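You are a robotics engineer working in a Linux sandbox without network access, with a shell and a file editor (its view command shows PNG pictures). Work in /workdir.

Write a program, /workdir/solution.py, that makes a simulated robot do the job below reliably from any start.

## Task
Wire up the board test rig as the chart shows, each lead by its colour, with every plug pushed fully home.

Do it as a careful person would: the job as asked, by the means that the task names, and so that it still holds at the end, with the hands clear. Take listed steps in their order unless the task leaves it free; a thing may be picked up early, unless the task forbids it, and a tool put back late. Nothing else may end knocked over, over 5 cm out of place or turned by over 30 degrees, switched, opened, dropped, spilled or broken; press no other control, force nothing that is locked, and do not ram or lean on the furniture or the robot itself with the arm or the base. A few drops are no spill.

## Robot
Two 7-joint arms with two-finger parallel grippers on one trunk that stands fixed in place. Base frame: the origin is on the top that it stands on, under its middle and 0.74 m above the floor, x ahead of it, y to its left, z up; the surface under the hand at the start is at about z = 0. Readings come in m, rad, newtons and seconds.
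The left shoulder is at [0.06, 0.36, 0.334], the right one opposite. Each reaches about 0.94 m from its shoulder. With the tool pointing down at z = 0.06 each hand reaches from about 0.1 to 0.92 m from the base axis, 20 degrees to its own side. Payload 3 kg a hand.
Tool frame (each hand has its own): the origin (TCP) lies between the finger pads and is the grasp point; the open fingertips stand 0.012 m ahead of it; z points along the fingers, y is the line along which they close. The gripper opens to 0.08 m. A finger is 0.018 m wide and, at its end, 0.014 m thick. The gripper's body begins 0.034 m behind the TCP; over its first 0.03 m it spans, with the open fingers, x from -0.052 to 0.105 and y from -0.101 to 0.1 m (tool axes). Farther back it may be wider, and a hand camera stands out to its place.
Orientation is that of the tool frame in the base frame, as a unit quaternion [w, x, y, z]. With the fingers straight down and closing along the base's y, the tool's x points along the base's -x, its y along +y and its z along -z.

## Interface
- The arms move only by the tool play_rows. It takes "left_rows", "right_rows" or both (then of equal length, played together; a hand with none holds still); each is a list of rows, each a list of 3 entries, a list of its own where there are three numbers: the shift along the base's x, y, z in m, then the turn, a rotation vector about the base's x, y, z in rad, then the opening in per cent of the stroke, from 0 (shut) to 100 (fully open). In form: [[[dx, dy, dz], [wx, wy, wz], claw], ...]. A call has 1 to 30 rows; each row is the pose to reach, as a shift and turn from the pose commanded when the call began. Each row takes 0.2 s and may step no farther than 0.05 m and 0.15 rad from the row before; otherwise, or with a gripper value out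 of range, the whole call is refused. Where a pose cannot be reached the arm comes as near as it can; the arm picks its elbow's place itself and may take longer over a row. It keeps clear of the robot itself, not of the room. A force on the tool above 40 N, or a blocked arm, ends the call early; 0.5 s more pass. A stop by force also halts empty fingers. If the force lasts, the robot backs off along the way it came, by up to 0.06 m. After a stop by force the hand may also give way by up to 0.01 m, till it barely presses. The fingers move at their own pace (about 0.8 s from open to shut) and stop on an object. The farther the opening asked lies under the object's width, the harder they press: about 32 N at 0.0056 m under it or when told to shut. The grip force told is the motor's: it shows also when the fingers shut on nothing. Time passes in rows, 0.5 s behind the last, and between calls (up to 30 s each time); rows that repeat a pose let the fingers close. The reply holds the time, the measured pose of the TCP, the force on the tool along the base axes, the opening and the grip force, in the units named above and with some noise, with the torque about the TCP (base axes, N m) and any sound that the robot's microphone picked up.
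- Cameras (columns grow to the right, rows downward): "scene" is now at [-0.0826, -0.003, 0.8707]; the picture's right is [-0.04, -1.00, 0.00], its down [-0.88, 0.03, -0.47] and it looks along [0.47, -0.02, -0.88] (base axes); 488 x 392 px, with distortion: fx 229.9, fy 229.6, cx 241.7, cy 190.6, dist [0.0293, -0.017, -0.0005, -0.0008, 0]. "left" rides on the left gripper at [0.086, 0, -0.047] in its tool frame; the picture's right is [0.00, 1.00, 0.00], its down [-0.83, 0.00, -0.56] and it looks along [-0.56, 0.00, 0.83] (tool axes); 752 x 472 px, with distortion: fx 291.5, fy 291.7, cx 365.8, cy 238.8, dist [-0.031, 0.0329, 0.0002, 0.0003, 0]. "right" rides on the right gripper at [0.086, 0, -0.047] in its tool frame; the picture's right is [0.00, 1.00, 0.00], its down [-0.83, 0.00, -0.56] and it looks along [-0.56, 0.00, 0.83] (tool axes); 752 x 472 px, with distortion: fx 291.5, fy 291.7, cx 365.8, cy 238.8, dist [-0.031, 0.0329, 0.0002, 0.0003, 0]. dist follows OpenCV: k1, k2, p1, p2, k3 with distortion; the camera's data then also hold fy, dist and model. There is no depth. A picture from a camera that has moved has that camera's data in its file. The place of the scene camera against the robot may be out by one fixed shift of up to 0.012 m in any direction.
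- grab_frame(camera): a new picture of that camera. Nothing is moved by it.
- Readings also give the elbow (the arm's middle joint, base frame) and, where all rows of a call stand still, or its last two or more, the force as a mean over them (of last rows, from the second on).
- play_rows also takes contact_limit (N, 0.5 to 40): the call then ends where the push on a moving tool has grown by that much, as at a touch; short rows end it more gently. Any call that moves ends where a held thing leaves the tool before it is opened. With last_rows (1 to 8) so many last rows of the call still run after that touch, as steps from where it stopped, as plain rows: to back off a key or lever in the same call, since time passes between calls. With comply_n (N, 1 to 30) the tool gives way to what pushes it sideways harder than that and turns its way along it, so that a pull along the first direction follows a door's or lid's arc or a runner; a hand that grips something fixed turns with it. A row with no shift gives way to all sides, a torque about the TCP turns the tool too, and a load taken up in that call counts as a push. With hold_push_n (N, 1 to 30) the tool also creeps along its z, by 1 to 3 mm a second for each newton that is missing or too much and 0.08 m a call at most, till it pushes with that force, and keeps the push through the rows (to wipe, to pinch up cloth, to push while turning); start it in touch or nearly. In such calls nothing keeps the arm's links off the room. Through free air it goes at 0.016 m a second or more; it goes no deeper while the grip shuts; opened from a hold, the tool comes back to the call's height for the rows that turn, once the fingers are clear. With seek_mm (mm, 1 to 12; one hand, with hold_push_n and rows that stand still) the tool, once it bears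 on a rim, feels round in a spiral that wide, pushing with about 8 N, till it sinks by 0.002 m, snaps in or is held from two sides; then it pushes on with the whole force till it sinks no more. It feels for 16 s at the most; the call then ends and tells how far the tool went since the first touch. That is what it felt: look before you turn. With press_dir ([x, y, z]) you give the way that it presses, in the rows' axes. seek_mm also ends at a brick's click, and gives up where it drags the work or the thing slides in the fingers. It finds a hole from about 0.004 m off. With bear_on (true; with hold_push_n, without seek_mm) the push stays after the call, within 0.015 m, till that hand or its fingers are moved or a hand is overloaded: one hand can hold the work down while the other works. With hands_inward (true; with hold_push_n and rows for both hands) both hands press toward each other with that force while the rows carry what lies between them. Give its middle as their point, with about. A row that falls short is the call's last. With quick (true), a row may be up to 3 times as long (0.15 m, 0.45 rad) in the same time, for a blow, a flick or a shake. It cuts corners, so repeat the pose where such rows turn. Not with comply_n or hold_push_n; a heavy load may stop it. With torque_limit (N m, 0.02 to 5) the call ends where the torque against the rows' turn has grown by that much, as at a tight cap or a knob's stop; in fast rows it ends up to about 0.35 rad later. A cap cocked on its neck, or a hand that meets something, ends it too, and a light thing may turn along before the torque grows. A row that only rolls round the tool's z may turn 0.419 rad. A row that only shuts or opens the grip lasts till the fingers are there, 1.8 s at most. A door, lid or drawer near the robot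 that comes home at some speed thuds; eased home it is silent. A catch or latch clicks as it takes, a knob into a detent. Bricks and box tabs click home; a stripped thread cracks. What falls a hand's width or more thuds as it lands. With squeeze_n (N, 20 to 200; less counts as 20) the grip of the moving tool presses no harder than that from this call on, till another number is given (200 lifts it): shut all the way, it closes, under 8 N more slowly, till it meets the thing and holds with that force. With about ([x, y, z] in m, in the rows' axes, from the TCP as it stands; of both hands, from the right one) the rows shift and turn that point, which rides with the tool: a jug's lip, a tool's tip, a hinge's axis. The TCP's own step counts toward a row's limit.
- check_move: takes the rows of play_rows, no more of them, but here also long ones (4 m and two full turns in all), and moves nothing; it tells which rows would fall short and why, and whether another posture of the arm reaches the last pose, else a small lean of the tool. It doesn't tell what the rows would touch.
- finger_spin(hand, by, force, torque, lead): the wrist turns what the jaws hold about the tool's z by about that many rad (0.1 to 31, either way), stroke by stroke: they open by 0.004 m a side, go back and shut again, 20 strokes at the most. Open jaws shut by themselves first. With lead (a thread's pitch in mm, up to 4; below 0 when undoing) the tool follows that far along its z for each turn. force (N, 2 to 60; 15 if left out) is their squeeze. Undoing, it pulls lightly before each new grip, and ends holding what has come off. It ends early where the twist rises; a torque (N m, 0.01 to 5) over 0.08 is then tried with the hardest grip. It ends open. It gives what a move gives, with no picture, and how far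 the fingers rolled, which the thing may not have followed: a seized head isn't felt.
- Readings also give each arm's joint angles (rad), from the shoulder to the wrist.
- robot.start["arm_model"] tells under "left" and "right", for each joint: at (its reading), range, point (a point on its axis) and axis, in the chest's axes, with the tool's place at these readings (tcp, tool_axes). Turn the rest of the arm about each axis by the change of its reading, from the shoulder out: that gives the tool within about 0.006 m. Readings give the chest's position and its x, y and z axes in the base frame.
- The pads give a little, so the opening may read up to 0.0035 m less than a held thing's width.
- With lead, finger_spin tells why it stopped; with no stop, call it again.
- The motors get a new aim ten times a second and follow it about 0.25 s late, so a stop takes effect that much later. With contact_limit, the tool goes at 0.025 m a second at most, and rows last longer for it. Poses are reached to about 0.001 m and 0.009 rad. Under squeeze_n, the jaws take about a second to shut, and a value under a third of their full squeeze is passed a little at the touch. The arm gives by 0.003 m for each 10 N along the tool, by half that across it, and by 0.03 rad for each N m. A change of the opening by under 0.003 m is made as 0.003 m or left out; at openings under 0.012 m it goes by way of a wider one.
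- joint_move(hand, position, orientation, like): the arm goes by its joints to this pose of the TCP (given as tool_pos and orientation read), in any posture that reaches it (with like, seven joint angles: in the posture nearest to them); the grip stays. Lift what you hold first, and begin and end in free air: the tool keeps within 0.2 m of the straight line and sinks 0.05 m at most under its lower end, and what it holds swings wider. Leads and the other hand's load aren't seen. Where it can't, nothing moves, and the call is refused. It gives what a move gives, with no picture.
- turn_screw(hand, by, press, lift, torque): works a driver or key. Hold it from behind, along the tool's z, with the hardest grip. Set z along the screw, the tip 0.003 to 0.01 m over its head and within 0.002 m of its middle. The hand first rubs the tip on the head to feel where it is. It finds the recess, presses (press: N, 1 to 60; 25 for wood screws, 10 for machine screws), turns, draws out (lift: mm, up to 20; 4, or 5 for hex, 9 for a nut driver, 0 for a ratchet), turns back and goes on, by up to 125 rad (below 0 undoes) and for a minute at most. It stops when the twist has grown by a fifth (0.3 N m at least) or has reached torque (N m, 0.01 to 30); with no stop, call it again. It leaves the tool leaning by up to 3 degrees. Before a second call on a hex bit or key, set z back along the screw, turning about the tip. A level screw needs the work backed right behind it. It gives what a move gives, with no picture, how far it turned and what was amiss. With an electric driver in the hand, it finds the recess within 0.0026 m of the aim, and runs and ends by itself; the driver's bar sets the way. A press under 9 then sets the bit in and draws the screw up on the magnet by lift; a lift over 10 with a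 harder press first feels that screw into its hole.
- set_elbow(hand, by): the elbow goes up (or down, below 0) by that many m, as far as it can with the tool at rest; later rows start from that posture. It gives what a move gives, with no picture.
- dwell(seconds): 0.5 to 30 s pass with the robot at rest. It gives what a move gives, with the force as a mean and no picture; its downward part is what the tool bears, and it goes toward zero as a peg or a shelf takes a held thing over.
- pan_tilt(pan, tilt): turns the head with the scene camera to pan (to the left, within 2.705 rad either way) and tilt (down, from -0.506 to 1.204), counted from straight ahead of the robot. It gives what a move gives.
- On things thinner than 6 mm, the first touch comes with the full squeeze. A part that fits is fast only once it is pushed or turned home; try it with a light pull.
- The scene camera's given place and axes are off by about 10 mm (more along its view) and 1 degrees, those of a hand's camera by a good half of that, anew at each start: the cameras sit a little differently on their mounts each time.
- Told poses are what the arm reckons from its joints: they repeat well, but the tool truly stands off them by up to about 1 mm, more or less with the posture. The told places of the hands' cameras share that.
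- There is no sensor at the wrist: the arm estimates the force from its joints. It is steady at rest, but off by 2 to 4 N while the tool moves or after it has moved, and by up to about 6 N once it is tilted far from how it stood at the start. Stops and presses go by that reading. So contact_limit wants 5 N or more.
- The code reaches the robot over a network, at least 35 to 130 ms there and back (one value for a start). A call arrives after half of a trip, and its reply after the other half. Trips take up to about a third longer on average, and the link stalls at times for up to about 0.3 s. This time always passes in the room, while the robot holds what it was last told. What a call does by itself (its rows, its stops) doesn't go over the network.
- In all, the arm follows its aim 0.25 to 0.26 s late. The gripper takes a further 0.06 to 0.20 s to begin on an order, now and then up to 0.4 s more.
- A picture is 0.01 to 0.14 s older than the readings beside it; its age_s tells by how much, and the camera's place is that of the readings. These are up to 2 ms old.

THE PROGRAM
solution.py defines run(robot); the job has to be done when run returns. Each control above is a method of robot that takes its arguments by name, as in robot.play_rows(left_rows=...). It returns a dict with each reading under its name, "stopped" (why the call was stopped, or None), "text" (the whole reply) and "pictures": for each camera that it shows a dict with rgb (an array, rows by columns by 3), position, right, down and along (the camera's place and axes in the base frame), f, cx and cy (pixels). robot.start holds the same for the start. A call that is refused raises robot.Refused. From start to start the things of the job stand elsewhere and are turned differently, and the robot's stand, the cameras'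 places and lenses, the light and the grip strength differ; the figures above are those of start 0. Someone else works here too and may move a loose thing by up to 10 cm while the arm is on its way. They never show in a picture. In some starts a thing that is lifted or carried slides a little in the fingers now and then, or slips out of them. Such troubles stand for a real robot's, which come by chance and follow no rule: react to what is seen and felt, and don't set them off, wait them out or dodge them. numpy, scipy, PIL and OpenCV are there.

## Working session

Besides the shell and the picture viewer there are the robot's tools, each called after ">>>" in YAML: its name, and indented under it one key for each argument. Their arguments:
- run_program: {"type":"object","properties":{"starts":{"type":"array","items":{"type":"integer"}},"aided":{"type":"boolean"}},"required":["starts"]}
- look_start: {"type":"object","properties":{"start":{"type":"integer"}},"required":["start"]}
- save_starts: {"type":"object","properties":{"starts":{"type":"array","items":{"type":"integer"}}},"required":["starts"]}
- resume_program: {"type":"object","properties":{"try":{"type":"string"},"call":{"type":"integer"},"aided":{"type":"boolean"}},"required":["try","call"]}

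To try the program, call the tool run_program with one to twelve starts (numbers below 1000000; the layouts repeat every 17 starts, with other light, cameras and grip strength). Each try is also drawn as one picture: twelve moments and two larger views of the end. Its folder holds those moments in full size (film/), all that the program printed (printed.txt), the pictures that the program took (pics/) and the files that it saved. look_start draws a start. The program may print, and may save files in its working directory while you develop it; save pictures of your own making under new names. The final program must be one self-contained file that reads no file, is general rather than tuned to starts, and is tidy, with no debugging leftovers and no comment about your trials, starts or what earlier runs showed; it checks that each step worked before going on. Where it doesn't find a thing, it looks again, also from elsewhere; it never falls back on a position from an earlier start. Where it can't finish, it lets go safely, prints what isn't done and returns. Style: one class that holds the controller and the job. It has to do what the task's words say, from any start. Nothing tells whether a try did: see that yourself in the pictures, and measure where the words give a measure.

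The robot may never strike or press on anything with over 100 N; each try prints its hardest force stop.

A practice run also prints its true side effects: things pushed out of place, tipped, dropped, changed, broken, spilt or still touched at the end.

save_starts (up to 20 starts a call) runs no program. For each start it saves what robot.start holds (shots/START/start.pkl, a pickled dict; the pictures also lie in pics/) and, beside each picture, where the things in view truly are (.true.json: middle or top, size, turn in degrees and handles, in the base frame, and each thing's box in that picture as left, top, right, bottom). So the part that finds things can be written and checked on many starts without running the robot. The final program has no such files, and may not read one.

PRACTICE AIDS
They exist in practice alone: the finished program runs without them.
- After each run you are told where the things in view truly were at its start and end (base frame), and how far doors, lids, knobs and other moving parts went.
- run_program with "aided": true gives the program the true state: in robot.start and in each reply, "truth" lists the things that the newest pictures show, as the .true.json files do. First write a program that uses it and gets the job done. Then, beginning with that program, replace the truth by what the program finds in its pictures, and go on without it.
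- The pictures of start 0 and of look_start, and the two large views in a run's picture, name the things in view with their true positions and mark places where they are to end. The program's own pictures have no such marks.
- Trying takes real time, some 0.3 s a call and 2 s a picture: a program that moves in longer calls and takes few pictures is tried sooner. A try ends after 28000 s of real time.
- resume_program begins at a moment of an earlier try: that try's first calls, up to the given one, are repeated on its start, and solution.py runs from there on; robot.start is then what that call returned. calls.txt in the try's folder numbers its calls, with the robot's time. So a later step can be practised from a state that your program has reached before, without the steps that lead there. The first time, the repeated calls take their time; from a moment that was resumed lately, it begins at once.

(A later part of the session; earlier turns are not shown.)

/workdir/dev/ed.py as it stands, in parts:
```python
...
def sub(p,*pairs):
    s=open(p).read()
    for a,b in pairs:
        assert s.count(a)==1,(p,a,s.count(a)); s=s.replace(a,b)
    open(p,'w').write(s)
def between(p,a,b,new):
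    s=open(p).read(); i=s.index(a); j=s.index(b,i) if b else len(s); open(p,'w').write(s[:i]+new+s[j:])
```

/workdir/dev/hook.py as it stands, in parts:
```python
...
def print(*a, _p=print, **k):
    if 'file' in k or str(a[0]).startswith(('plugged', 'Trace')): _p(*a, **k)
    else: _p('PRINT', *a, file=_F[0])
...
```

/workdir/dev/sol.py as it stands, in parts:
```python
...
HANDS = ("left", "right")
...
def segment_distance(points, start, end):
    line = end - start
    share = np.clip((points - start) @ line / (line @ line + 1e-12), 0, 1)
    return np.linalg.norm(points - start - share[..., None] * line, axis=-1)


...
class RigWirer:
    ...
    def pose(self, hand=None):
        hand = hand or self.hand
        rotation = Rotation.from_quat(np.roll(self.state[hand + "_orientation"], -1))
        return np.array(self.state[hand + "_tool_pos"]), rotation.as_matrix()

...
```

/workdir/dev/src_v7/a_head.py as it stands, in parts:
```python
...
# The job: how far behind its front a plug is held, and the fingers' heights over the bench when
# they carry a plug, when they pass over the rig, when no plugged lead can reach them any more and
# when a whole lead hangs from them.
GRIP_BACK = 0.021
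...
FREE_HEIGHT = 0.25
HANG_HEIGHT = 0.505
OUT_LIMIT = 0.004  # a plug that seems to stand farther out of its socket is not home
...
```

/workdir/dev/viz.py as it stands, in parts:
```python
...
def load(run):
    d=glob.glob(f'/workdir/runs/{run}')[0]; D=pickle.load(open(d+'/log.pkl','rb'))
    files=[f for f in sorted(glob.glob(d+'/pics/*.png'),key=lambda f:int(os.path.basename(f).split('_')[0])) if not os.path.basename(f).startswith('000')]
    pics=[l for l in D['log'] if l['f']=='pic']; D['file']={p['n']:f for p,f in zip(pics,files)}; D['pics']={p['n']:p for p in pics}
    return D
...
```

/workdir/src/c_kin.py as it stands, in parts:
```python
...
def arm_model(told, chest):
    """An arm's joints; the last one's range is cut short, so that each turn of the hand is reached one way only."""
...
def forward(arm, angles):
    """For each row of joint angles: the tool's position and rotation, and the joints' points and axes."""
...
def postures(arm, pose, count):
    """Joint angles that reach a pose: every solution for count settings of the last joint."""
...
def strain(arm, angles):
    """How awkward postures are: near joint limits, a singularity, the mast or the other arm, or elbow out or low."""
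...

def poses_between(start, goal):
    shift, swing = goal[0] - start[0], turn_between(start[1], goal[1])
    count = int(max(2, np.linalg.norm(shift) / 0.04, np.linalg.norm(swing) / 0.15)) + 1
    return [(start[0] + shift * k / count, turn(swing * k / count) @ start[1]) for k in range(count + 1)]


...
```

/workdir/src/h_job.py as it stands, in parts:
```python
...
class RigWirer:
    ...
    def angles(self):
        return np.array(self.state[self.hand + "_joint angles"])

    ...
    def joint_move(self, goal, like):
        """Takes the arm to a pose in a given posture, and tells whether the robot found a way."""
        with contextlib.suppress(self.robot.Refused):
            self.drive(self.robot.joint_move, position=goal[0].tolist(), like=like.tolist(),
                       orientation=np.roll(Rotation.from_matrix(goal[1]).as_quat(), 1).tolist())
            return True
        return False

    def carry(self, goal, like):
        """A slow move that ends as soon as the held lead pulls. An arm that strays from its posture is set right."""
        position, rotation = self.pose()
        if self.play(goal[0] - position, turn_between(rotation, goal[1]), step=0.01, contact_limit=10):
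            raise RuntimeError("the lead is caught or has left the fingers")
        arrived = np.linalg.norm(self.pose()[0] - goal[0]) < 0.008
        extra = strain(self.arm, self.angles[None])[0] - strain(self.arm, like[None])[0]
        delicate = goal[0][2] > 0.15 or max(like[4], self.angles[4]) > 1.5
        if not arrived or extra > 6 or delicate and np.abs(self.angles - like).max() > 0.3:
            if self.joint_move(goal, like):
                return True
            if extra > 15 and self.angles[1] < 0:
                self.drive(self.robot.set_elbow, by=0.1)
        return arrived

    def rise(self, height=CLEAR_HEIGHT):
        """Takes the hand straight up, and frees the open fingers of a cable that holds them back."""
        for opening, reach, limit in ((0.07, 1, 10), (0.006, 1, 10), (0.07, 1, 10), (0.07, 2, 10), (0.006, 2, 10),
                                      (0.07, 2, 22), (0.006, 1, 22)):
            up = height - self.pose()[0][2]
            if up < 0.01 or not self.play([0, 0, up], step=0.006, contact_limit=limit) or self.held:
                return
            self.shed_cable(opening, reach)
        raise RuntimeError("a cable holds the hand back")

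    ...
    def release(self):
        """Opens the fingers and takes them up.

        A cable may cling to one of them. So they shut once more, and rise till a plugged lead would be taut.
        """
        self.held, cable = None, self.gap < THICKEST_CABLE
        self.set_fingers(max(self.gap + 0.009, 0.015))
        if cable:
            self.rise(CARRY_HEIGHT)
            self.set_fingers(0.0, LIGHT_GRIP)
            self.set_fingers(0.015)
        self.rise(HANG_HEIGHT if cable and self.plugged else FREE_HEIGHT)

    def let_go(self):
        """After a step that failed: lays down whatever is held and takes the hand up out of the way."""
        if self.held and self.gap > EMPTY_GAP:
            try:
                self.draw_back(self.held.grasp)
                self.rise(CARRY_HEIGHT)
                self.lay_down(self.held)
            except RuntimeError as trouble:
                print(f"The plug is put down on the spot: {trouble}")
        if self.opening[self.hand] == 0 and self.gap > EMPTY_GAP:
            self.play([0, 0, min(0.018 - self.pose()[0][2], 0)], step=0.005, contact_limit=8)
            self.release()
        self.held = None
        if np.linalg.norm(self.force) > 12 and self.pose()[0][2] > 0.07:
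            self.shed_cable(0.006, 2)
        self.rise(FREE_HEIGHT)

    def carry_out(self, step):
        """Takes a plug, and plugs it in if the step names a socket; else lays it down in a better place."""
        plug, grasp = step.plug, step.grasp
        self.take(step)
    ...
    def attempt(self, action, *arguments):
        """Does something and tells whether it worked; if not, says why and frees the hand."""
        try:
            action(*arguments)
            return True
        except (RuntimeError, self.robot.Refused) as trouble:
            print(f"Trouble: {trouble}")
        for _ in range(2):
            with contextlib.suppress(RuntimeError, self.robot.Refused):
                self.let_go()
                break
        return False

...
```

View /tmp/m.png

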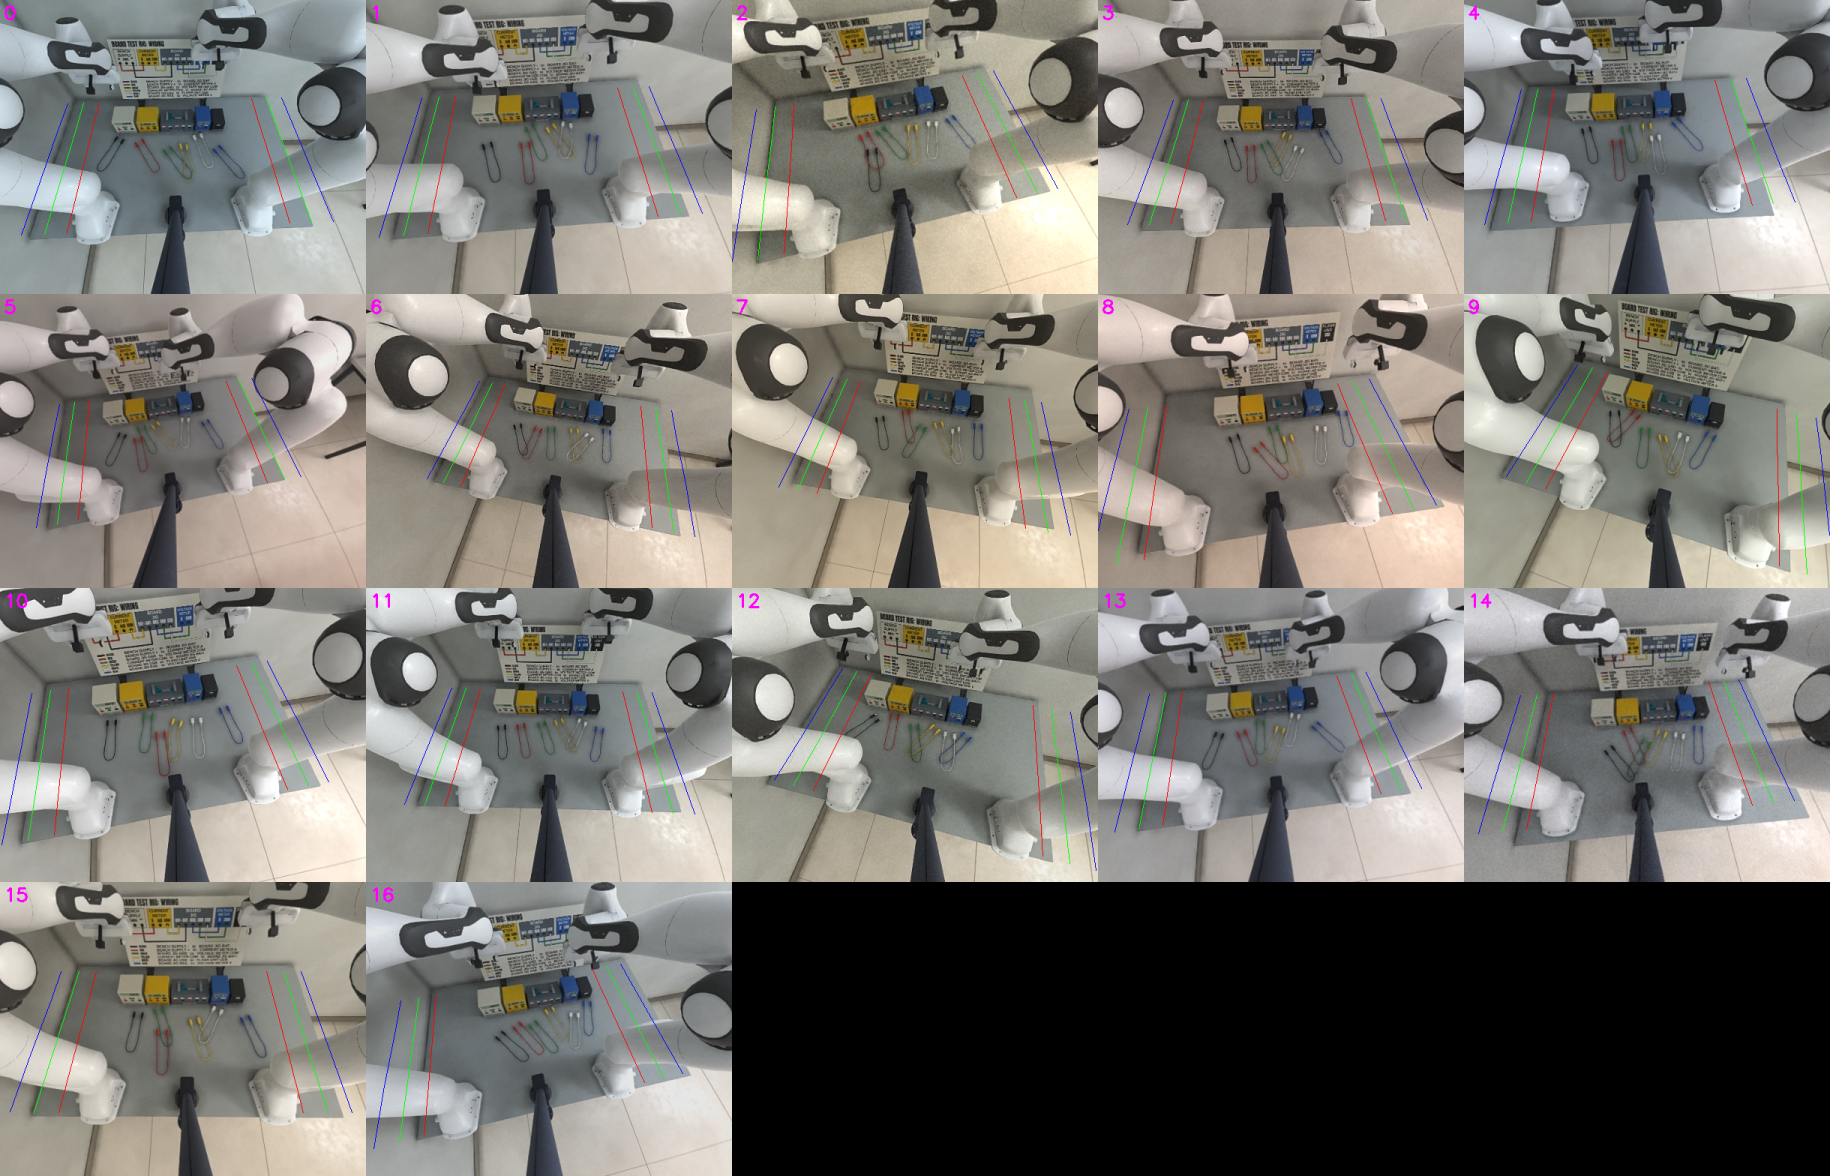

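```bash
cd /workdir/dev; cat > t84.py <<'E'
from viz import *
np.set_printoptions(precision=2,suppress=True,linewidth=200)
for f in sorted(glob.glob(f'/workdir/runs/{sys.argv[1]}/log.pkl')):
    D=pickle.load(open(f,'rb')); prev={h:0 for h in HANDS}; out=[]
    for e in D['log']:
        if e['f']=='call' and e['n']>8:
            h=e['hand']; el=np.array(e['state'][h+'_elbow']); y=abs(el[1])
            if y>0.40 and prev[h]<=0.40: out.append([e['n'],h[0],e['name'][:4],np.array(e['state'][h+'_tool_pos']),y,1])
            elif y>0.40 and out: out[-1][4]=max(out[-1][4],y); out[-1][5]+=1
            prev[h]=y
    print(f.split('/')[-2],'; '.join('#%d %s %s %s max%.2f x%d'%tuple(o) for o in out))
E
python3 t84.py '02[2-9]*'
```

```text
022_start20 #412 r play [ 0.44 -0.19  0.25] max0.43 x1
022_start31 #760 r join [ 0.34 -0.32  0.14] max0.45 x2; #766 r play [ 0.33 -0.32  0.23] max0.44 x1; #771 r join [ 0.34 -0.32  0.14] max0.45 x2; #777 r play [ 0.33 -0.32  0.23] max0.44 x1; #782 r join [ 0.35 -0.35  0.14] max0.43 x1; #859 r join [ 0.34 -0.46  0.14] max0.42 x1; #863 r join [ 0.34 -0.46  0.16] max0.44 x1; #868 r join [ 0.34 -0.46  0.14] max0.43 x1; #872 r join [ 0.34 -0.46  0.15] max0.45 x1
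022_start35 #127 l play [0.38 0.42 0.25] max0.47 x1; #139 l play [0.38 0.37 0.1 ] max0.42 x1; #143 l play [0.38 0.37 0.05] max0.45 x3
022_start63 
023_start18 
024_start5 
025_start5 #579 l join [0.29 0.23 0.14] max0.41 x1; #584 l play [0.24 0.24 0.18] max0.45 x1
026_start19 #325 r play [ 0.44 -0.1   0.25] max0.41 x1
026_start21 #149 l join [0.32 0.21 0.24] max0.45 x1
026_start23 #74 l play [0.38 0.42 0.25] max0.46 x1; #784 r play [ 0.45 -0.26  0.25] max0.45 x1
026_start48 #850 r join [ 0.35 -0.32  0.19] max0.41 x1; #886 r join [ 0.34 -0.46  0.14] max0.42 x1; #890 r join [ 0.34 -0.46  0.16] max0.45 x1; #895 r join [ 0.34 -0.46  0.14] max0.42 x1; #899 r join [ 0.34 -0.46  0.15] max0.44 x1; #1425 r join [ 0.32 -0.25  0.19] max0.53 x1
027_start23 
028_start21 
029_start26 
029_start27 #155 r play [0.3  0.03 0.49] max0.42 x1; #158 r play [ 0.33 -0.04  0.49] max0.47 x22
029_start28 #245 l play [ 0.29 -0.05  0.49] max0.42 x1; #248 l play [0.31 0.03 0.49] max0.46 x22; #294 l play [0.34 0.11 0.01] max0.54 x3
029_start30 
029_start32 
029_start38 #160 l join [0.37 0.33 0.19] max0.45 x1; #572 l join [0.32 0.49 0.14] max0.43 x1
029_start54 
029_start65 #494 r join [ 0.34 -0.43  0.14] max0.40 x1; #703 r play [ 0.18 -0.02  0.25] max0.45 x1
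```

```bash
cd /workdir; python3 - <<'E'
import sys; sys.path.insert(0,'/workdir/dev')
from ed import *
sub('c_kin.py',
('''def poses_between(start, goal):''','''def posture_between(arm, pose, start, goal):
    """The joint angles for a pose that lie about halfway between two postures."""
    options = np.vstack([postures(arm, pose, 240), goal])
    return options[np.argmin(np.sum((options - (start + goal) / 2) ** 2, 1) + 0.02 * strain(arm, options))]


def poses_between(start, goal):'''))
sub('h_job.py',
('''            if self.joint_move(goal, like):
                return True
            if extra > 15 and self.angles[1] < 0:
''','''            if self.joint_move(goal, like):
                return True
            if self.joint_move(goal, posture_between(self.arm, goal, self.angles, like)):
                self.joint_move(goal, like)
                return True
            if extra > 15 and self.angles[1] < 0:
'''))
E
sh dev/mk.sh; cd dev; cat > t85.py <<'E'
from viz import *
import re
np.set_printoptions(precision=2,suppress=True,linewidth=200)
S=pickle.load(open(glob.glob('/workdir/shots/*/start.pkl')[0],'rb'))
arms={h:arm_model(S['arm_model'][h],np.array(S['chest position'])) for h in HANDS}
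def stray(arm,a,b):
    T=forward(arm,a+np.linspace(0,1,11)[:,None]*(b-a))[0]; return 'stray %.2f sink %.2f'%(segment_distance(T,T[0],T[-1]).max(),min(T[0,2],T[-1,2])-T[:,2].min())
k=0
for run in ('029_start27','029_start32','029_start65'):
    for l in open(f'/workdir/runs/{run}/notes.txt'):
        m=re.match(r'   #(\d+) (joint|play_) (\w) .* q \[(.*?)\]',l)
        if m: last=('left' if m.group(3)=='l' else 'right',np.array(m.group(4).split(),float))
        if 'REFUSED' in l:
            k+=1
            if run[-2:]=='27' and k%3!=1: continue
            g=re.findall(r'\[(.*?)\]',l); q=np.array(g[1].split(),float); h,q0=last; arm=arms[h]
            T=forward(arm,q[None]); mid=posture_between(arm,(T[0][0],T[1][0]),q0,q)
            print(run[-2:],l.split()[0],q0,mid,q,'el',forward(arm,mid[None])[2][0,3],stray(arm,q0,q),'|',stray(arm,q0,mid),stray(arm,mid,q),strain(arm,np.array([q0,mid,q])))
E
python3 t85.py
```

```text
27 #148 [ 2.2 -0.1 -1.   2.  -0.1  1.2 -0.4] [ 2.73  0.47 -1.7   1.94  0.4   1.28 -0.83] [ 2.6  0.9 -1.8  1.9  0.8  1.5 -1.1] el [-0.03 -0.23  0.62] stray 0.07 sink 0.07 | stray 0.04 sink 0.04 stray 0.01 sink 0.00 [1.24 3.69 4.46]
27 #154 [ 2.2 -0.3 -1.   1.8 -0.2  1.5 -0.9] [ 2.8  0.5 -2.   1.8  0.5  1.6 -1.4] [ 2.8  0.5 -2.   1.8  0.5  1.6 -1.4] el [-0.03 -0.25  0.63] stray 0.08 sink 0.07 | stray 0.08 sink 0.07 stray 0.00 sink 0.00 [9.59 5.75 5.75]
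27 #162 [ 1.2 -0.6 -0.5  2.1 -0.   1.6 -1.7] [ 2.55  0.86 -2.31  2.11  0.68  1.97 -2.47] [ 2.5  0.9 -2.3  2.1  0.7  2.  -2.5] el [-0.07 -0.2   0.58] stray 0.17 sink 0.16 | stray 0.17 sink 0.16 stray 0.00 sink 0.00 [90.67  1.03  0.78]
27 #171 [ 0.8 -0.5 -0.4  2.2  0.1  1.6 -2.2] [ 2.3   0.78 -2.25  2.19  0.65  1.95 -2.77] [ 2.4  0.7 -2.3  2.2  0.6  1.9 -2.7] el [-0.01 -0.18  0.6 ] stray 0.14 sink 0.14 | stray 0.15 sink 0.14 stray 0.00 sink 0.00 [51.58  0.82  0.68]
27 #180 [ 0.8 -0.5 -0.3  2.6  0.2  1.4 -2.1] [ 2.47  0.84 -2.08  2.6   0.82  1.83 -2.72] [ 2.5  0.8 -2.1  2.6  0.8  1.8 -2.7] el [-0.06 -0.17  0.58] stray 0.11 sink 0.09 | stray 0.11 sink 0.09 stray 0.00 sink 0.00 [47.71  0.97  0.98]
27 #189 [ 0.8 -0.4 -0.2  2.8  0.4  1.  -1.6] [ 2.54  0.84 -2.03  2.71  0.97  1.55 -2.17] [ 2.5  0.9 -2.   2.7  1.   1.6 -2.2] el [-0.07 -0.18  0.57] stray 0.15 sink 0.12 | stray 0.15 sink 0.11 stray 0.00 sink 0.00 [26.52  1.09  0.86]
27 #197 [ 0.7 -0.3 -0.1  2.8  0.5  0.8 -1. ] [ 1.07 -0.35 -0.47  2.8   0.31  0.72 -0.88] [ 2.5  0.9 -1.9  2.7  1.2  1.4 -1.5] el [ 0.07 -0.41  0.66] stray 0.16 sink 0.12 | stray 0.00 sink 0.00 stray 0.16 sink 0.12 [12.31 23.82  0.92]
32 #187 [ 2.7  0.5 -1.8  2.   0.5  1.3 -0.9] [ 2.65  0.73 -1.75  1.92  0.65  1.4  -1.  ] [ 2.6  0.9 -1.8  1.9  0.8  1.5 -1.1] el [-0.08 -0.2   0.58] stray 0.01 sink 0.00 | stray 0.00 sink 0.00 stray 0.00 sink 0.00 [2.62 3.71 4.46]
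32 #189 [ 2.7  0.5 -1.9  1.8  0.5  1.5 -1.1] [ 2.58  0.72 -1.85  1.82  0.65  1.59 -1.3 ] [ 2.5  0.9 -1.9  1.8  0.8  1.7 -1.4] el [-0.06 -0.19  0.59] stray 0.01 sink 0.00 | stray 0.00 sink 0.00 stray 0.00 sink 0.00 [2.64 1.74 1.74]
32 #237 [ 1.2 -0.1 -0.2  2.7 -0.   0.6  0.2] [ 1.69 -0.13 -0.8   2.65 -0.21  0.52  0.31] [ 2.7  0.5 -1.7  2.6  0.8  0.7 -0.4] el [ 0.12 -0.34  0.65] stray 0.08 sink 0.07 | stray 0.00 sink 0.00 stray 0.07 sink 0.06 [1.08 2.01 2.61]
65 #273 [ 2.3  0.  -1.1  1.9  0.3  1.4 -1.6] [ 2.55  0.34 -1.53  1.84  0.6   1.48 -1.81] [ 2.5  0.7 -1.7  1.8  0.9  1.7 -2. ] el [0.02 0.23 0.63] stray 0.04 sink 0.03 | stray 0.01 sink 0.01 stray 0.00 sink 0.00 [0.56 1.9  2.5 ]
65 #275 [ 2.3  0.1 -1.1  2.   0.4  1.3 -1.7] [ 2.54  0.24 -1.37  1.94  0.6   1.38 -1.81] [ 2.6  0.6 -1.6  1.9  0.9  1.6 -2. ] el [0.03 0.24 0.64] stray 0.01 sink 0.01 | stray 0.00 sink 0.00 stray 0.01 sink 0.01 [0.48 2.56 4.57]
65 #430 [ 2.1  0.1 -1.3  3.1  0.7 -0.1  0.2] [ 1.95  0.21 -1.07  2.96  1.16 -0.08 -0.24] [ 2.3  0.6 -1.3  2.9  1.6  0.3 -0.5] el [ 0.09 -0.24  0.63] stray 0.02 sink 0.00 | stray 0.00 sink 0.00 stray 0.02 sink 0.01 [41.31  5.53  2.49]
65 #487 [ 1.9  0.9 -1.8  3.   1.4  0.8 -0.8] [ 1.03 -0.27 -0.98  2.85  2.19 -0.34 -1.85] [ 0.9 -0.2 -0.9  2.8  2.4 -0.3 -2.1] el [ 0.1  -0.43  0.65] stray 0.07 sink 0.06 | stray 0.06 sink 0.05 stray 0.00 sink 0.00 [ 5.57 29.3  19.74]
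65 #490 [ 2.1  1.1 -2.1  2.8  1.   1.1 -0.6] [ 2.12  1.03 -1.83  3.    1.36  0.83 -0.68] [ 2.1  1.1 -1.8  3.   1.4  0.9 -0.7] el [-0.01 -0.1   0.52] stray 0.01 sink 0.00 | stray 0.01 sink 0.00 stray 0.00 sink 0.00 [1.1  6.38 7.26]
```

```bash
cd /workdir; python3 - <<'E'
import sys; sys.path.insert(0,'/workdir/dev')
from ed import *
between('c_kin.py','def posture_between','def poses_between','''def posture_toward(arm, pose, angles, like):
    """The posture with the elbow nearest to its place in like, of those the arm takes without the tool straying."""
    options = np.vstack([postures(arm, pose, 240), angles])
    astray = np.linalg.norm(forward(arm, (options + angles) / 2)[0] - pose[0], axis=1)
    elbows = forward(arm, np.vstack([options, like]))[2][:, 3]
    return options[np.argmin(np.linalg.norm(elbows[:-1] - elbows[-1], axis=1) + (astray > 0.03)
                             + 0.02 * np.linalg.norm(options - like, axis=1))]


''')
E
grep -n "def poses_between" -B3 src/c_kin.py; sh dev/mk.sh; cd dev; python3 - <<'E'
s=open('t85.py').read()
i=s.index("            T=forward(arm,q[None]); mid")
s=s[:i]+'''            T=forward(arm,q[None]); pose=(T[0][0],T[1][0]); cur=q0; print(run[-2:],l.split()[0],q0,q)
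            for _ in range(4):
                nxt=posture_toward(arm,pose,cur,q); print('    ',nxt,forward(arm,nxt[None])[2][0,3],stray(arm,cur,nxt),strain(arm,nxt[None]),'| then',stray(arm,nxt,q)); cur=nxt
                if np.abs(cur-q).max()<0.15: break
'''
open('t85.py','w').write(s)
E
python3 t85.py
```

```text
123-                             + 0.02 * np.linalg.norm(options - like, axis=1))]
124-
125-
126:def poses_between(start, goal):
27 #148 [ 2.2 -0.1 -1.   2.  -0.1  1.2 -0.4] [ 2.6  0.9 -1.8  1.9  0.8  1.5 -1.1]
     [ 2.84  0.21 -1.7   1.96  0.14  1.22 -0.64] [ 0.03 -0.27  0.65] stray 0.03 sink 0.03 [10.9] | then stray 0.02 sink 0.00
     [ 2.59  0.92 -1.81  1.9   0.82  1.51 -1.11] [-0.1  -0.17  0.54] stray 0.02 sink 0.00 [4.71] | then stray 0.00 sink 0.00
27 #154 [ 2.2 -0.3 -1.   1.8 -0.2  1.5 -0.9] [ 2.8  0.5 -2.   1.8  0.5  1.6 -1.4]
     [ 1.35 -0.15 -0.23  1.83  0.02  1.47 -1.02] [ 0.09 -0.33  0.66] stray 0.02 sink 0.00 [2.26] | then stray 0.12 sink 0.12
     [ 0.05 -0.26  0.92  1.82  0.26  1.51 -1.22] [ 0.02 -0.3   0.65] stray 0.03 sink 0.00 [10.87] | then stray 0.15 sink 0.14
     [-0.35 -0.51  1.14  1.8   0.51  1.6  -1.41] [-0.03 -0.25  0.63] stray 0.01 sink 0.00 [33.2] | then stray 0.13 sink 0.11
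     [-0.35 -0.51  1.14  1.8   0.51  1.6  -1.41] [-0.03 -0.25  0.63] stray 0.00 sink 0.00 [33.2] | then stray 0.13 sink 0.11
27 #162 [ 1.2 -0.6 -0.5  2.1 -0.   1.6 -1.7] [ 2.5  0.9 -2.3  2.1  0.7  2.  -2.5]
     [ 2.51  0.89 -2.3   2.1   0.69  1.99 -2.49] [-0.07 -0.19  0.58] stray 0.17 sink 0.16 [0.85] | then stray 0.00 sink 0.00
27 #171 [ 0.8 -0.5 -0.4  2.2  0.1  1.6 -2.2] [ 2.4  0.7 -2.3  2.2  0.6  1.9 -2.7]
     [ 0.22 -0.42  0.13  2.24  0.31  1.68 -2.32] [ 0.01 -0.36  0.66] stray 0.01 sink 0.00 [20.8] | then stray 0.16 sink 0.16
     [-0.75 -0.7   0.84  2.2   0.6   1.9  -2.7 ] [-0.02 -0.2   0.61] stray 0.03 sink 0.00 [60.97] | then stray 0.15 sink 0.14
     [-0.75 -0.7   0.84  2.2   0.6   1.9  -2.7 ] [-0.02 -0.2   0.61] stray 0.00 sink 0.00 [60.97] | then stray 0.15 sink 0.14
     [-0.75 -0.7   0.84  2.2   0.6   1.9  -2.7 ] [-0.02 -0.2   0.61] stray 0.00 sink 0.00 [60.97] | then stray 0.15 sink 0.14
27 #180 [ 0.8 -0.5 -0.3  2.6  0.2  1.4 -2.1] [ 2.5  0.8 -2.1  2.6  0.8  1.8 -2.7]
     [ 0.31 -0.4   0.18  2.66  0.46  1.44 -2.3 ] [ 0.01 -0.36  0.66] stray 0.00 sink 0.00 [19.16] | then stray 0.13 sink 0.11
     [-0.62 -0.77  1.02  2.6   0.79  1.78 -2.68] [-0.05 -0.19  0.59] stray 0.03 sink 0.00 [69.56] | then stray 0.10 sink 0.09
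     [-0.65 -0.8   1.04  2.6   0.8   1.8  -2.7 ] [-0.06 -0.18  0.58] stray 0.00 sink 0.00 [75.05] | then stray 0.10 sink 0.09
     [-0.65 -0.8   1.04  2.6   0.8   1.8  -2.7 ] [-0.06 -0.18  0.58] stray 0.00 sink 0.00 [75.05] | then stray 0.10 sink 0.09
27 #189 [ 0.8 -0.4 -0.2  2.8  0.4  1.  -1.6] [ 2.5  0.9 -2.   2.7  1.   1.6 -2.2]
     [-0.35 -0.59  0.89  2.74  0.8   1.33 -2.02] [-0.04 -0.25  0.62] stray 0.03 sink 0.00 [42.69] | then stray 0.15 sink 0.12
     [-0.63 -0.88  1.13  2.7   0.99  1.59 -2.19] [-0.08 -0.17  0.56] stray 0.01 sink 0.00 [88.42] | then stray 0.13 sink 0.10
     [-0.63 -0.88  1.13  2.7   0.99  1.59 -2.19] [-0.08 -0.17  0.56] stray 0.00 sink 0.00 [88.42] | then stray 0.13 sink 0.10
     [-0.63 -0.88  1.13  2.7   0.99  1.59 -2.19] [-0.08 -0.17  0.56] stray 0.00 sink 0.00 [88.42] | then stray 0.13 sink 0.10
27 #197 [ 0.7 -0.3 -0.1  2.8  0.5  0.8 -1. ] [ 2.5  0.9 -1.9  2.7  1.2  1.4 -1.5]
     [-0.41 -0.57  1.05  2.73  0.99  1.1  -1.36] [-0.04 -0.24  0.62] stray 0.03 sink 0.00 [40.32] | then stray 0.17 sink 0.14
     [-0.63 -0.87  1.23  2.7   1.19  1.38 -1.49] [-0.08 -0.16  0.56] stray 0.01 sink 0.00 [86.39] | then stray 0.15 sink 0.12
     [-0.63 -0.87  1.23  2.7   1.19  1.38 -1.49] [-0.08 -0.16  0.56] stray 0.00 sink 0.00 [86.39] | then stray 0.15 sink 0.12
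     [-0.63 -0.87  1.23  2.7   1.19  1.38 -1.49] [-0.08 -0.16  0.56] stray 0.00 sink 0.00 [86.39] | then stray 0.15 sink 0.12
32 #187 [ 2.7  0.5 -1.8  2.   0.5  1.3 -0.9] [ 2.6  0.9 -1.8  1.9  0.8  1.5 -1.1]
     [ 2.59  0.92 -1.81  1.9   0.82  1.51 -1.11] [-0.1  -0.17  0.54] stray 0.01 sink 0.00 [4.71] | then stray 0.00 sink 0.00
32 #189 [ 2.7  0.5 -1.9  1.8  0.5  1.5 -1.1] [ 2.5  0.9 -1.9  1.8  0.8  1.7 -1.4]
     [ 2.49  0.91 -1.9   1.8   0.81  1.71 -1.41] [-0.08 -0.16  0.55] stray 0.01 sink 0.00 [1.85] | then stray 0.00 sink 0.00
32 #237 [ 1.2 -0.1 -0.2  2.7 -0.   0.6  0.2] [ 2.7  0.5 -1.7  2.6  0.8  0.7 -0.4]
     [-0.24 -0.24  1.22  2.64  0.42  0.55 -0.13] [ 0.03 -0.27  0.65] stray 0.02 sink 0.00 [12.55] | then stray 0.12 sink 0.11
     [-0.45 -0.51  1.45  2.6   0.81  0.71 -0.41] [-0.04 -0.22  0.61] stray 0.01 sink 0.00 [34.2] | then stray 0.11 sink 0.09
     [-0.45 -0.51  1.45  2.6   0.81  0.71 -0.41] [-0.04 -0.22  0.61] stray 0.00 sink 0.00 [34.2] | then stray 0.11 sink 0.09
     [-0.45 -0.51  1.45  2.6   0.81  0.71 -0.41] [-0.04 -0.22  0.61] stray 0.00 sink 0.00 [34.2] | then stray 0.11 sink 0.09
65 #273 [ 2.3  0.  -1.1  1.9  0.3  1.4 -1.6] [ 2.5  0.7 -1.7  1.8  0.9  1.7 -2. ]
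     [ 2.53  0.57 -1.64  1.81  0.8   1.61 -1.94] [-0.03  0.2   0.6 ] stray 0.03 sink 0.03 [2.07] | then stray 0.00 sink 0.00
65 #275 [ 2.3  0.1 -1.1  2.   0.4  1.3 -1.7] [ 2.6  0.6 -1.6  1.9  0.9  1.6 -2. ]
     [ 2.59  0.35 -1.47  1.93  0.7   1.44 -1.87] [0.   0.23 0.63] stray 0.01 sink 0.00 [3.27] | then stray 0.00 sink 0.00
     [ 2.6  0.6 -1.6  1.9  0.9  1.6 -2. ] [-0.05  0.2   0.6 ] stray 0.00 sink 0.00 [4.59] | then stray 0.00 sink 0.00
65 #430 [ 2.1  0.1 -1.3  3.1  0.7 -0.1  0.2] [ 2.3  0.6 -1.3  2.9  1.6  0.3 -0.5]
     [ 2.17  0.41 -1.22  2.9   1.52  0.11 -0.49] [ 0.04 -0.19  0.61] stray 0.01 sink 0.00 [3.09] | then stray 0.00 sink 0.00
     [ 2.34  0.68 -1.32  2.9   1.63  0.38 -0.49] [-0.03 -0.15  0.57] stray 0.00 sink 0.00 [2.35] | then stray 0.00 sink 0.00
65 #487 [ 1.9  0.9 -1.8  3.   1.4  0.8 -0.8] [ 0.9 -0.2 -0.9  2.8  2.4 -0.3 -2.1]
     [ 0.9  -0.2  -0.9   2.8   2.41 -0.3  -2.11] [ 0.1  -0.41  0.65] stray 0.07 sink 0.06 [19.53] | then stray 0.00 sink 0.00
65 #490 [ 2.1  1.1 -2.1  2.8  1.   1.1 -0.6] [ 2.1  1.1 -1.8  3.   1.4  0.9 -0.7]
     [ 2.09  1.13 -1.79  3.    1.42  0.93 -0.71] [-0.01 -0.08  0.48] stray 0.01 sink 0.00 [8.01] | then stray 0.00 sink 0.00
```

```bash
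cd /workdir; python3 - <<'E'
import sys; sys.path.insert(0,'/workdir/dev')
from ed import *
between('c_kin.py','def posture_toward','def poses_between','''def easier_posture(arm, pose, angles):
    """The easiest posture that the arm can take from its present one without the tool straying from its pose."""
    options = np.vstack([postures(arm, pose, 240), angles])
    astray = np.max([np.linalg.norm(forward(arm, angles + share * (options - angles))[0] - pose[0], axis=1)
                     for share in (0.3, 0.6)], axis=0)
    return options[np.argmin(strain(arm, options) + np.sum((options - angles) ** 2, 1) + 1000 * (astray > 0.025))]


''')
between('h_job.py','            if self.joint_move(goal, posture_between','    def rise','''            self.ease()
        return arrived

    def ease(self):
        """Brings a strained arm into an easier posture, above all to keep its elbow off the wall."""
        if strain(self.arm, self.angles[None])[0] > 8:
            self.joint_move(self.pose(), easier_posture(self.arm, self.pose(), self.angles))

''')
sub('h_job.py',('''        self.rise(HANG_HEIGHT if cable and self.plugged else FREE_HEIGHT)
''','''        self.rise(FREE_HEIGHT)
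        if cable and self.plugged:
            self.ease()
            self.rise(TAUT_HEIGHT)
'''))
sub('a_head.py',('''# they carry a plug, when they pass over the rig, when no plugged lead can reach them any more and
# when a whole lead hangs from them.''','''# they carry a plug, pass over the rig, are clear of all leads, draw a plugged lead taut and have a
# whole lead hanging from them.'''),("HANG_HEIGHT = 0.505","TAUT_HEIGHT = 0.42\nHANG_HEIGHT = 0.505"))
E
sh dev/mk.sh; grep -n "def carry(" -A24 src/h_job.py; cd dev; python3 - <<'E'
s=open('t85.py').read()
s=s.replace("posture_toward(arm,pose,cur,q)","easier_posture(arm,pose,cur)").replace("range(4)","range(2)")
open('t85.py','w').write(s)
E
python3 t85.py | head -24;  python3 t78.py | tail -32
```

```text
113:    def carry(self, goal, like):
114-        """A slow move that ends as soon as the held lead pulls. An arm that strays from its posture is set right."""
115-        position, rotation = self.pose()
116-        if self.play(goal[0] - position, turn_between(rotation, goal[1]), step=0.01, contact_limit=10):
117-            raise RuntimeError("the lead is caught or has left the fingers")
118-        arrived = np.linalg.norm(self.pose()[0] - goal[0]) < 0.008
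119-        extra = strain(self.arm, self.angles[None])[0] - strain(self.arm, like[None])[0]
120-        delicate = goal[0][2] > 0.15 or max(like[4], self.angles[4]) > 1.5
121-        if not arrived or extra > 6 or delicate and np.abs(self.angles - like).max() > 0.3:
122-            if self.joint_move(goal, like):
123-                return True
124-            self.ease()
125-        return arrived
126-
127-    def ease(self):
128-        """Brings a strained arm into an easier posture, above all to keep its elbow off the wall."""
129-        if strain(self.arm, self.angles[None])[0] > 8:
130-            self.joint_move(self.pose(), easier_posture(self.arm, self.pose(), self.angles))
131-
132-    def rise(self, height=CLEAR_HEIGHT):
133-        """Takes the hand straight up, and frees the open fingers of a cable that holds them back."""
134-        for opening, reach, limit in ((0.07, 1, 10), (0.006, 1, 10), (0.07, 1, 10), (0.07, 2, 10), (0.006, 2, 10),
135-                                      (0.07, 2, 22), (0.006, 1, 22)):
136-            up = height - self.pose()[0][2]
137-            if up < 0.01 or not self.play([0, 0, up], step=0.006, contact_limit=limit) or self.held:
27 #148 [ 2.2 -0.1 -1.   2.  -0.1  1.2 -0.4] [ 2.6  0.9 -1.8  1.9  0.8  1.5 -1.1]
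     [ 1.66 -0.02 -0.43  1.96 -0.09  1.21 -0.47] [ 0.09 -0.29  0.65] stray 0.01 sink 0.00 [0.08] | then stray 0.13 sink 0.13
     [ 1.66 -0.02 -0.43  1.96 -0.09  1.21 -0.47] [ 0.09 -0.29  0.65] stray 0.00 sink 0.00 [0.08] | then stray 0.13 sink 0.13
27 #154 [ 2.2 -0.3 -1.   1.8 -0.2  1.5 -0.9] [ 2.8  0.5 -2.   1.8  0.5  1.6 -1.4]
     [ 2.03 -0.23 -0.82  1.83 -0.11  1.48 -0.92] [ 0.12 -0.35  0.65] stray 0.00 sink 0.00 [5.22] | then stray 0.09 sink 0.09
     [ 1.53 -0.16 -0.39  1.83 -0.    1.47 -1.  ] [ 0.09 -0.34  0.66] stray 0.00 sink 0.00 [2.54] | then stray 0.11 sink 0.11
27 #162 [ 1.2 -0.6 -0.5  2.1 -0.   1.6 -1.7] [ 2.5  0.9 -2.3  2.1  0.7  2.  -2.5]
     [ 2.42  0.97 -2.29  2.09  0.74  2.05 -2.55] [-0.07 -0.16  0.56] stray 0.18 sink 0.16 [0.54] | then stray 0.00 sink 0.00
27 #171 [ 0.8 -0.5 -0.4  2.2  0.1  1.6 -2.2] [ 2.4  0.7 -2.3  2.2  0.6  1.9 -2.7]
     [ 2.33  0.75 -2.26  2.19  0.63  1.94 -2.75] [-0.02 -0.19  0.6 ] stray 0.15 sink 0.14 [0.75] | then stray 0.00 sink 0.00
27 #180 [ 0.8 -0.5 -0.3  2.6  0.2  1.4 -2.1] [ 2.5  0.8 -2.1  2.6  0.8  1.8 -2.7]
     [ 2.47  0.84 -2.08  2.6   0.82  1.83 -2.72] [-0.06 -0.17  0.58] stray 0.11 sink 0.09 [0.97] | then stray 0.00 sink 0.00
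27 #189 [ 0.8 -0.4 -0.2  2.8  0.4  1.  -1.6] [ 2.5  0.9 -2.   2.7  1.   1.6 -2.2]
     [ 0.42 -0.39  0.12  2.78  0.48  1.1  -1.75] [ 0.02 -0.37  0.66] stray 0.00 sink 0.00 [18.62] | then stray 0.16 sink 0.12
     [ 0.35 -0.39  0.19  2.77  0.51  1.11 -1.77] [ 0.01 -0.36  0.66] stray 0.00 sink 0.00 [18.5] | then stray 0.16 sink 0.12
27 #197 [ 0.7 -0.3 -0.1  2.8  0.5  0.8 -1. ] [ 2.5  0.9 -1.9  2.7  1.2  1.4 -1.5]
     [ 0.5  -0.31  0.14  2.78  0.58  0.8  -1.07] [ 0.04 -0.36  0.66] stray 0.00 sink 0.00 [11.59] | then stray 0.17 sink 0.14
     [ 0.5  -0.31  0.14  2.78  0.58  0.8  -1.07] [ 0.04 -0.36  0.66] stray 0.00 sink 0.00 [11.59] | then stray 0.17 sink 0.14
32 #187 [ 2.7  0.5 -1.8  2.   0.5  1.3 -0.9] [ 2.6  0.9 -1.8  1.9  0.8  1.5 -1.1]
     [ 2.34 -0.04 -1.1   1.96 -0.12  1.21 -0.45] [ 0.1  -0.29  0.65] stray 0.04 sink 0.04 [0.8] | then stray 0.06 sink 0.05
     [ 2.34 -0.04 -1.1   1.96 -0.12  1.21 -0.45] [ 0.1  -0.29  0.65] stray 0.00 sink 0.00 [0.8] | then stray 0.06 sink 0.05
32 #189 [ 2.7  0.5 -1.9  1.8  0.5  1.5 -1.1] [ 2.5  0.9 -1.9  1.8  0.8  1.7 -1.4]
     [ 2.56  0.76 -1.86  1.82  0.68  1.61 -1.32] [-0.06 -0.18  0.58] stray 0.00 sink 0.00 [1.69] | then stray 0.00 sink 0.00
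32 #237 [ 1.2 -0.1 -0.2  2.7 -0.   0.6  0.2] [ 2.7  0.5 -1.7  2.6  0.8  0.7 -0.4]
   [0.28 0.12 0.14] [ 2.51  0.33 -1.22  2.67  2.49 -0.22 -1.3 ] m0.21 s2.2
0.2s
   [0.29 0.15 0.1 ] [ 2.34  0.44 -1.11  2.74  2.48 -0.03 -1.28] m0.14 s2.0
   [0.32 0.23 0.1 ] [ 2.28  0.35 -1.3   2.86  2.3   0.05 -1.32] m0.08 s3.6
   [0.34 0.31 0.1 ] [ 2.05  0.21 -1.43  2.9   2.08  0.05 -1.45] m0.14 s2.6
   [0.35 0.34 0.1 ] [ 1.82  0.11 -1.39  2.89  1.9  -0.   -1.45] m0.14 s2.8
0.1s
black
   [0.35 0.04 0.15] [ 1.96  0.47 -1.1   2.25  0.77  1.01  0.23] m0.79 s0.0
   [0.32 0.04 0.14] [ 2.41  0.46 -1.28  2.54  1.12  0.46 -0.47] m0.45 s0.7
   [0.3  0.04 0.14] [ 2.21  0.3  -0.95  2.53  1.88  0.09 -1.51] m0.51 s1.2
0.2s
lift
   [ 0.3  -0.    0.12] [ 2.5   0.73 -1.4   2.53  1.11  0.83 -0.07] m0.36 s0.8
   [0.27 0.01 0.15] [ 2.69  0.92 -1.55  2.56  1.19  1.03 -0.3 ] m0.17 s2.9
   [0.24 0.01 0.17] [ 2.79  1.3  -1.66  2.56  1.34  1.39 -0.56] m0.07 s5.5
   [0.24 0.01 0.24] [ 2.77  1.42 -1.86  2.51  1.25  1.62 -0.85] m0.09 s4.8
   [0.24 0.01 0.31] [ 2.74  1.38 -2.02  2.42  1.1   1.72 -1.13] m0.12 s3.8
   [0.24 0.01 0.39] [ 2.73  1.28 -2.15  2.29  0.96  1.78 -1.39] m0.14 s3.2
   [0.24 0.01 0.46] [ 2.7   1.18 -2.25  2.13  0.85  1.87 -1.64] m0.17 s2.6
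   [0.24 0.01 0.49] [ 2.67  1.13 -2.29  2.03  0.81  1.92 -1.77] m0.19 s2.3
0.1s
lift
   [ 0.31 -0.    0.12] [ 2.45  0.74 -1.38  2.51  1.1   0.83 -0.09] m0.41 s0.6
   [0.3  0.01 0.15] [ 2.59  0.8  -1.51  2.52  1.1   0.93 -0.3 ] m0.28 s1.4
   [0.28 0.01 0.17] [ 2.69  0.86 -1.61  2.53  1.09  1.03 -0.51] m0.17 s2.5
   [0.28 0.01 0.24] [ 2.75  1.04 -1.82  2.48  1.05  1.3  -0.81] m0.11 s3.7
   [0.28 0.01 0.31] [ 2.73  1.13 -1.98  2.38  0.98  1.51 -1.11] m0.14 s3.3
   [0.28 0.01 0.39] [ 2.69  1.13 -2.11  2.25  0.89  1.66 -1.39] m0.17 s2.8
   [0.28 0.01 0.46] [ 2.63  1.09 -2.21  2.09  0.82  1.8  -1.66] m0.23 s2.1
   [0.28 0.01 0.49] [ 2.61  1.04 -2.24  1.99  0.78  1.86 -1.79] m0.25 s1.6
0.1s
```

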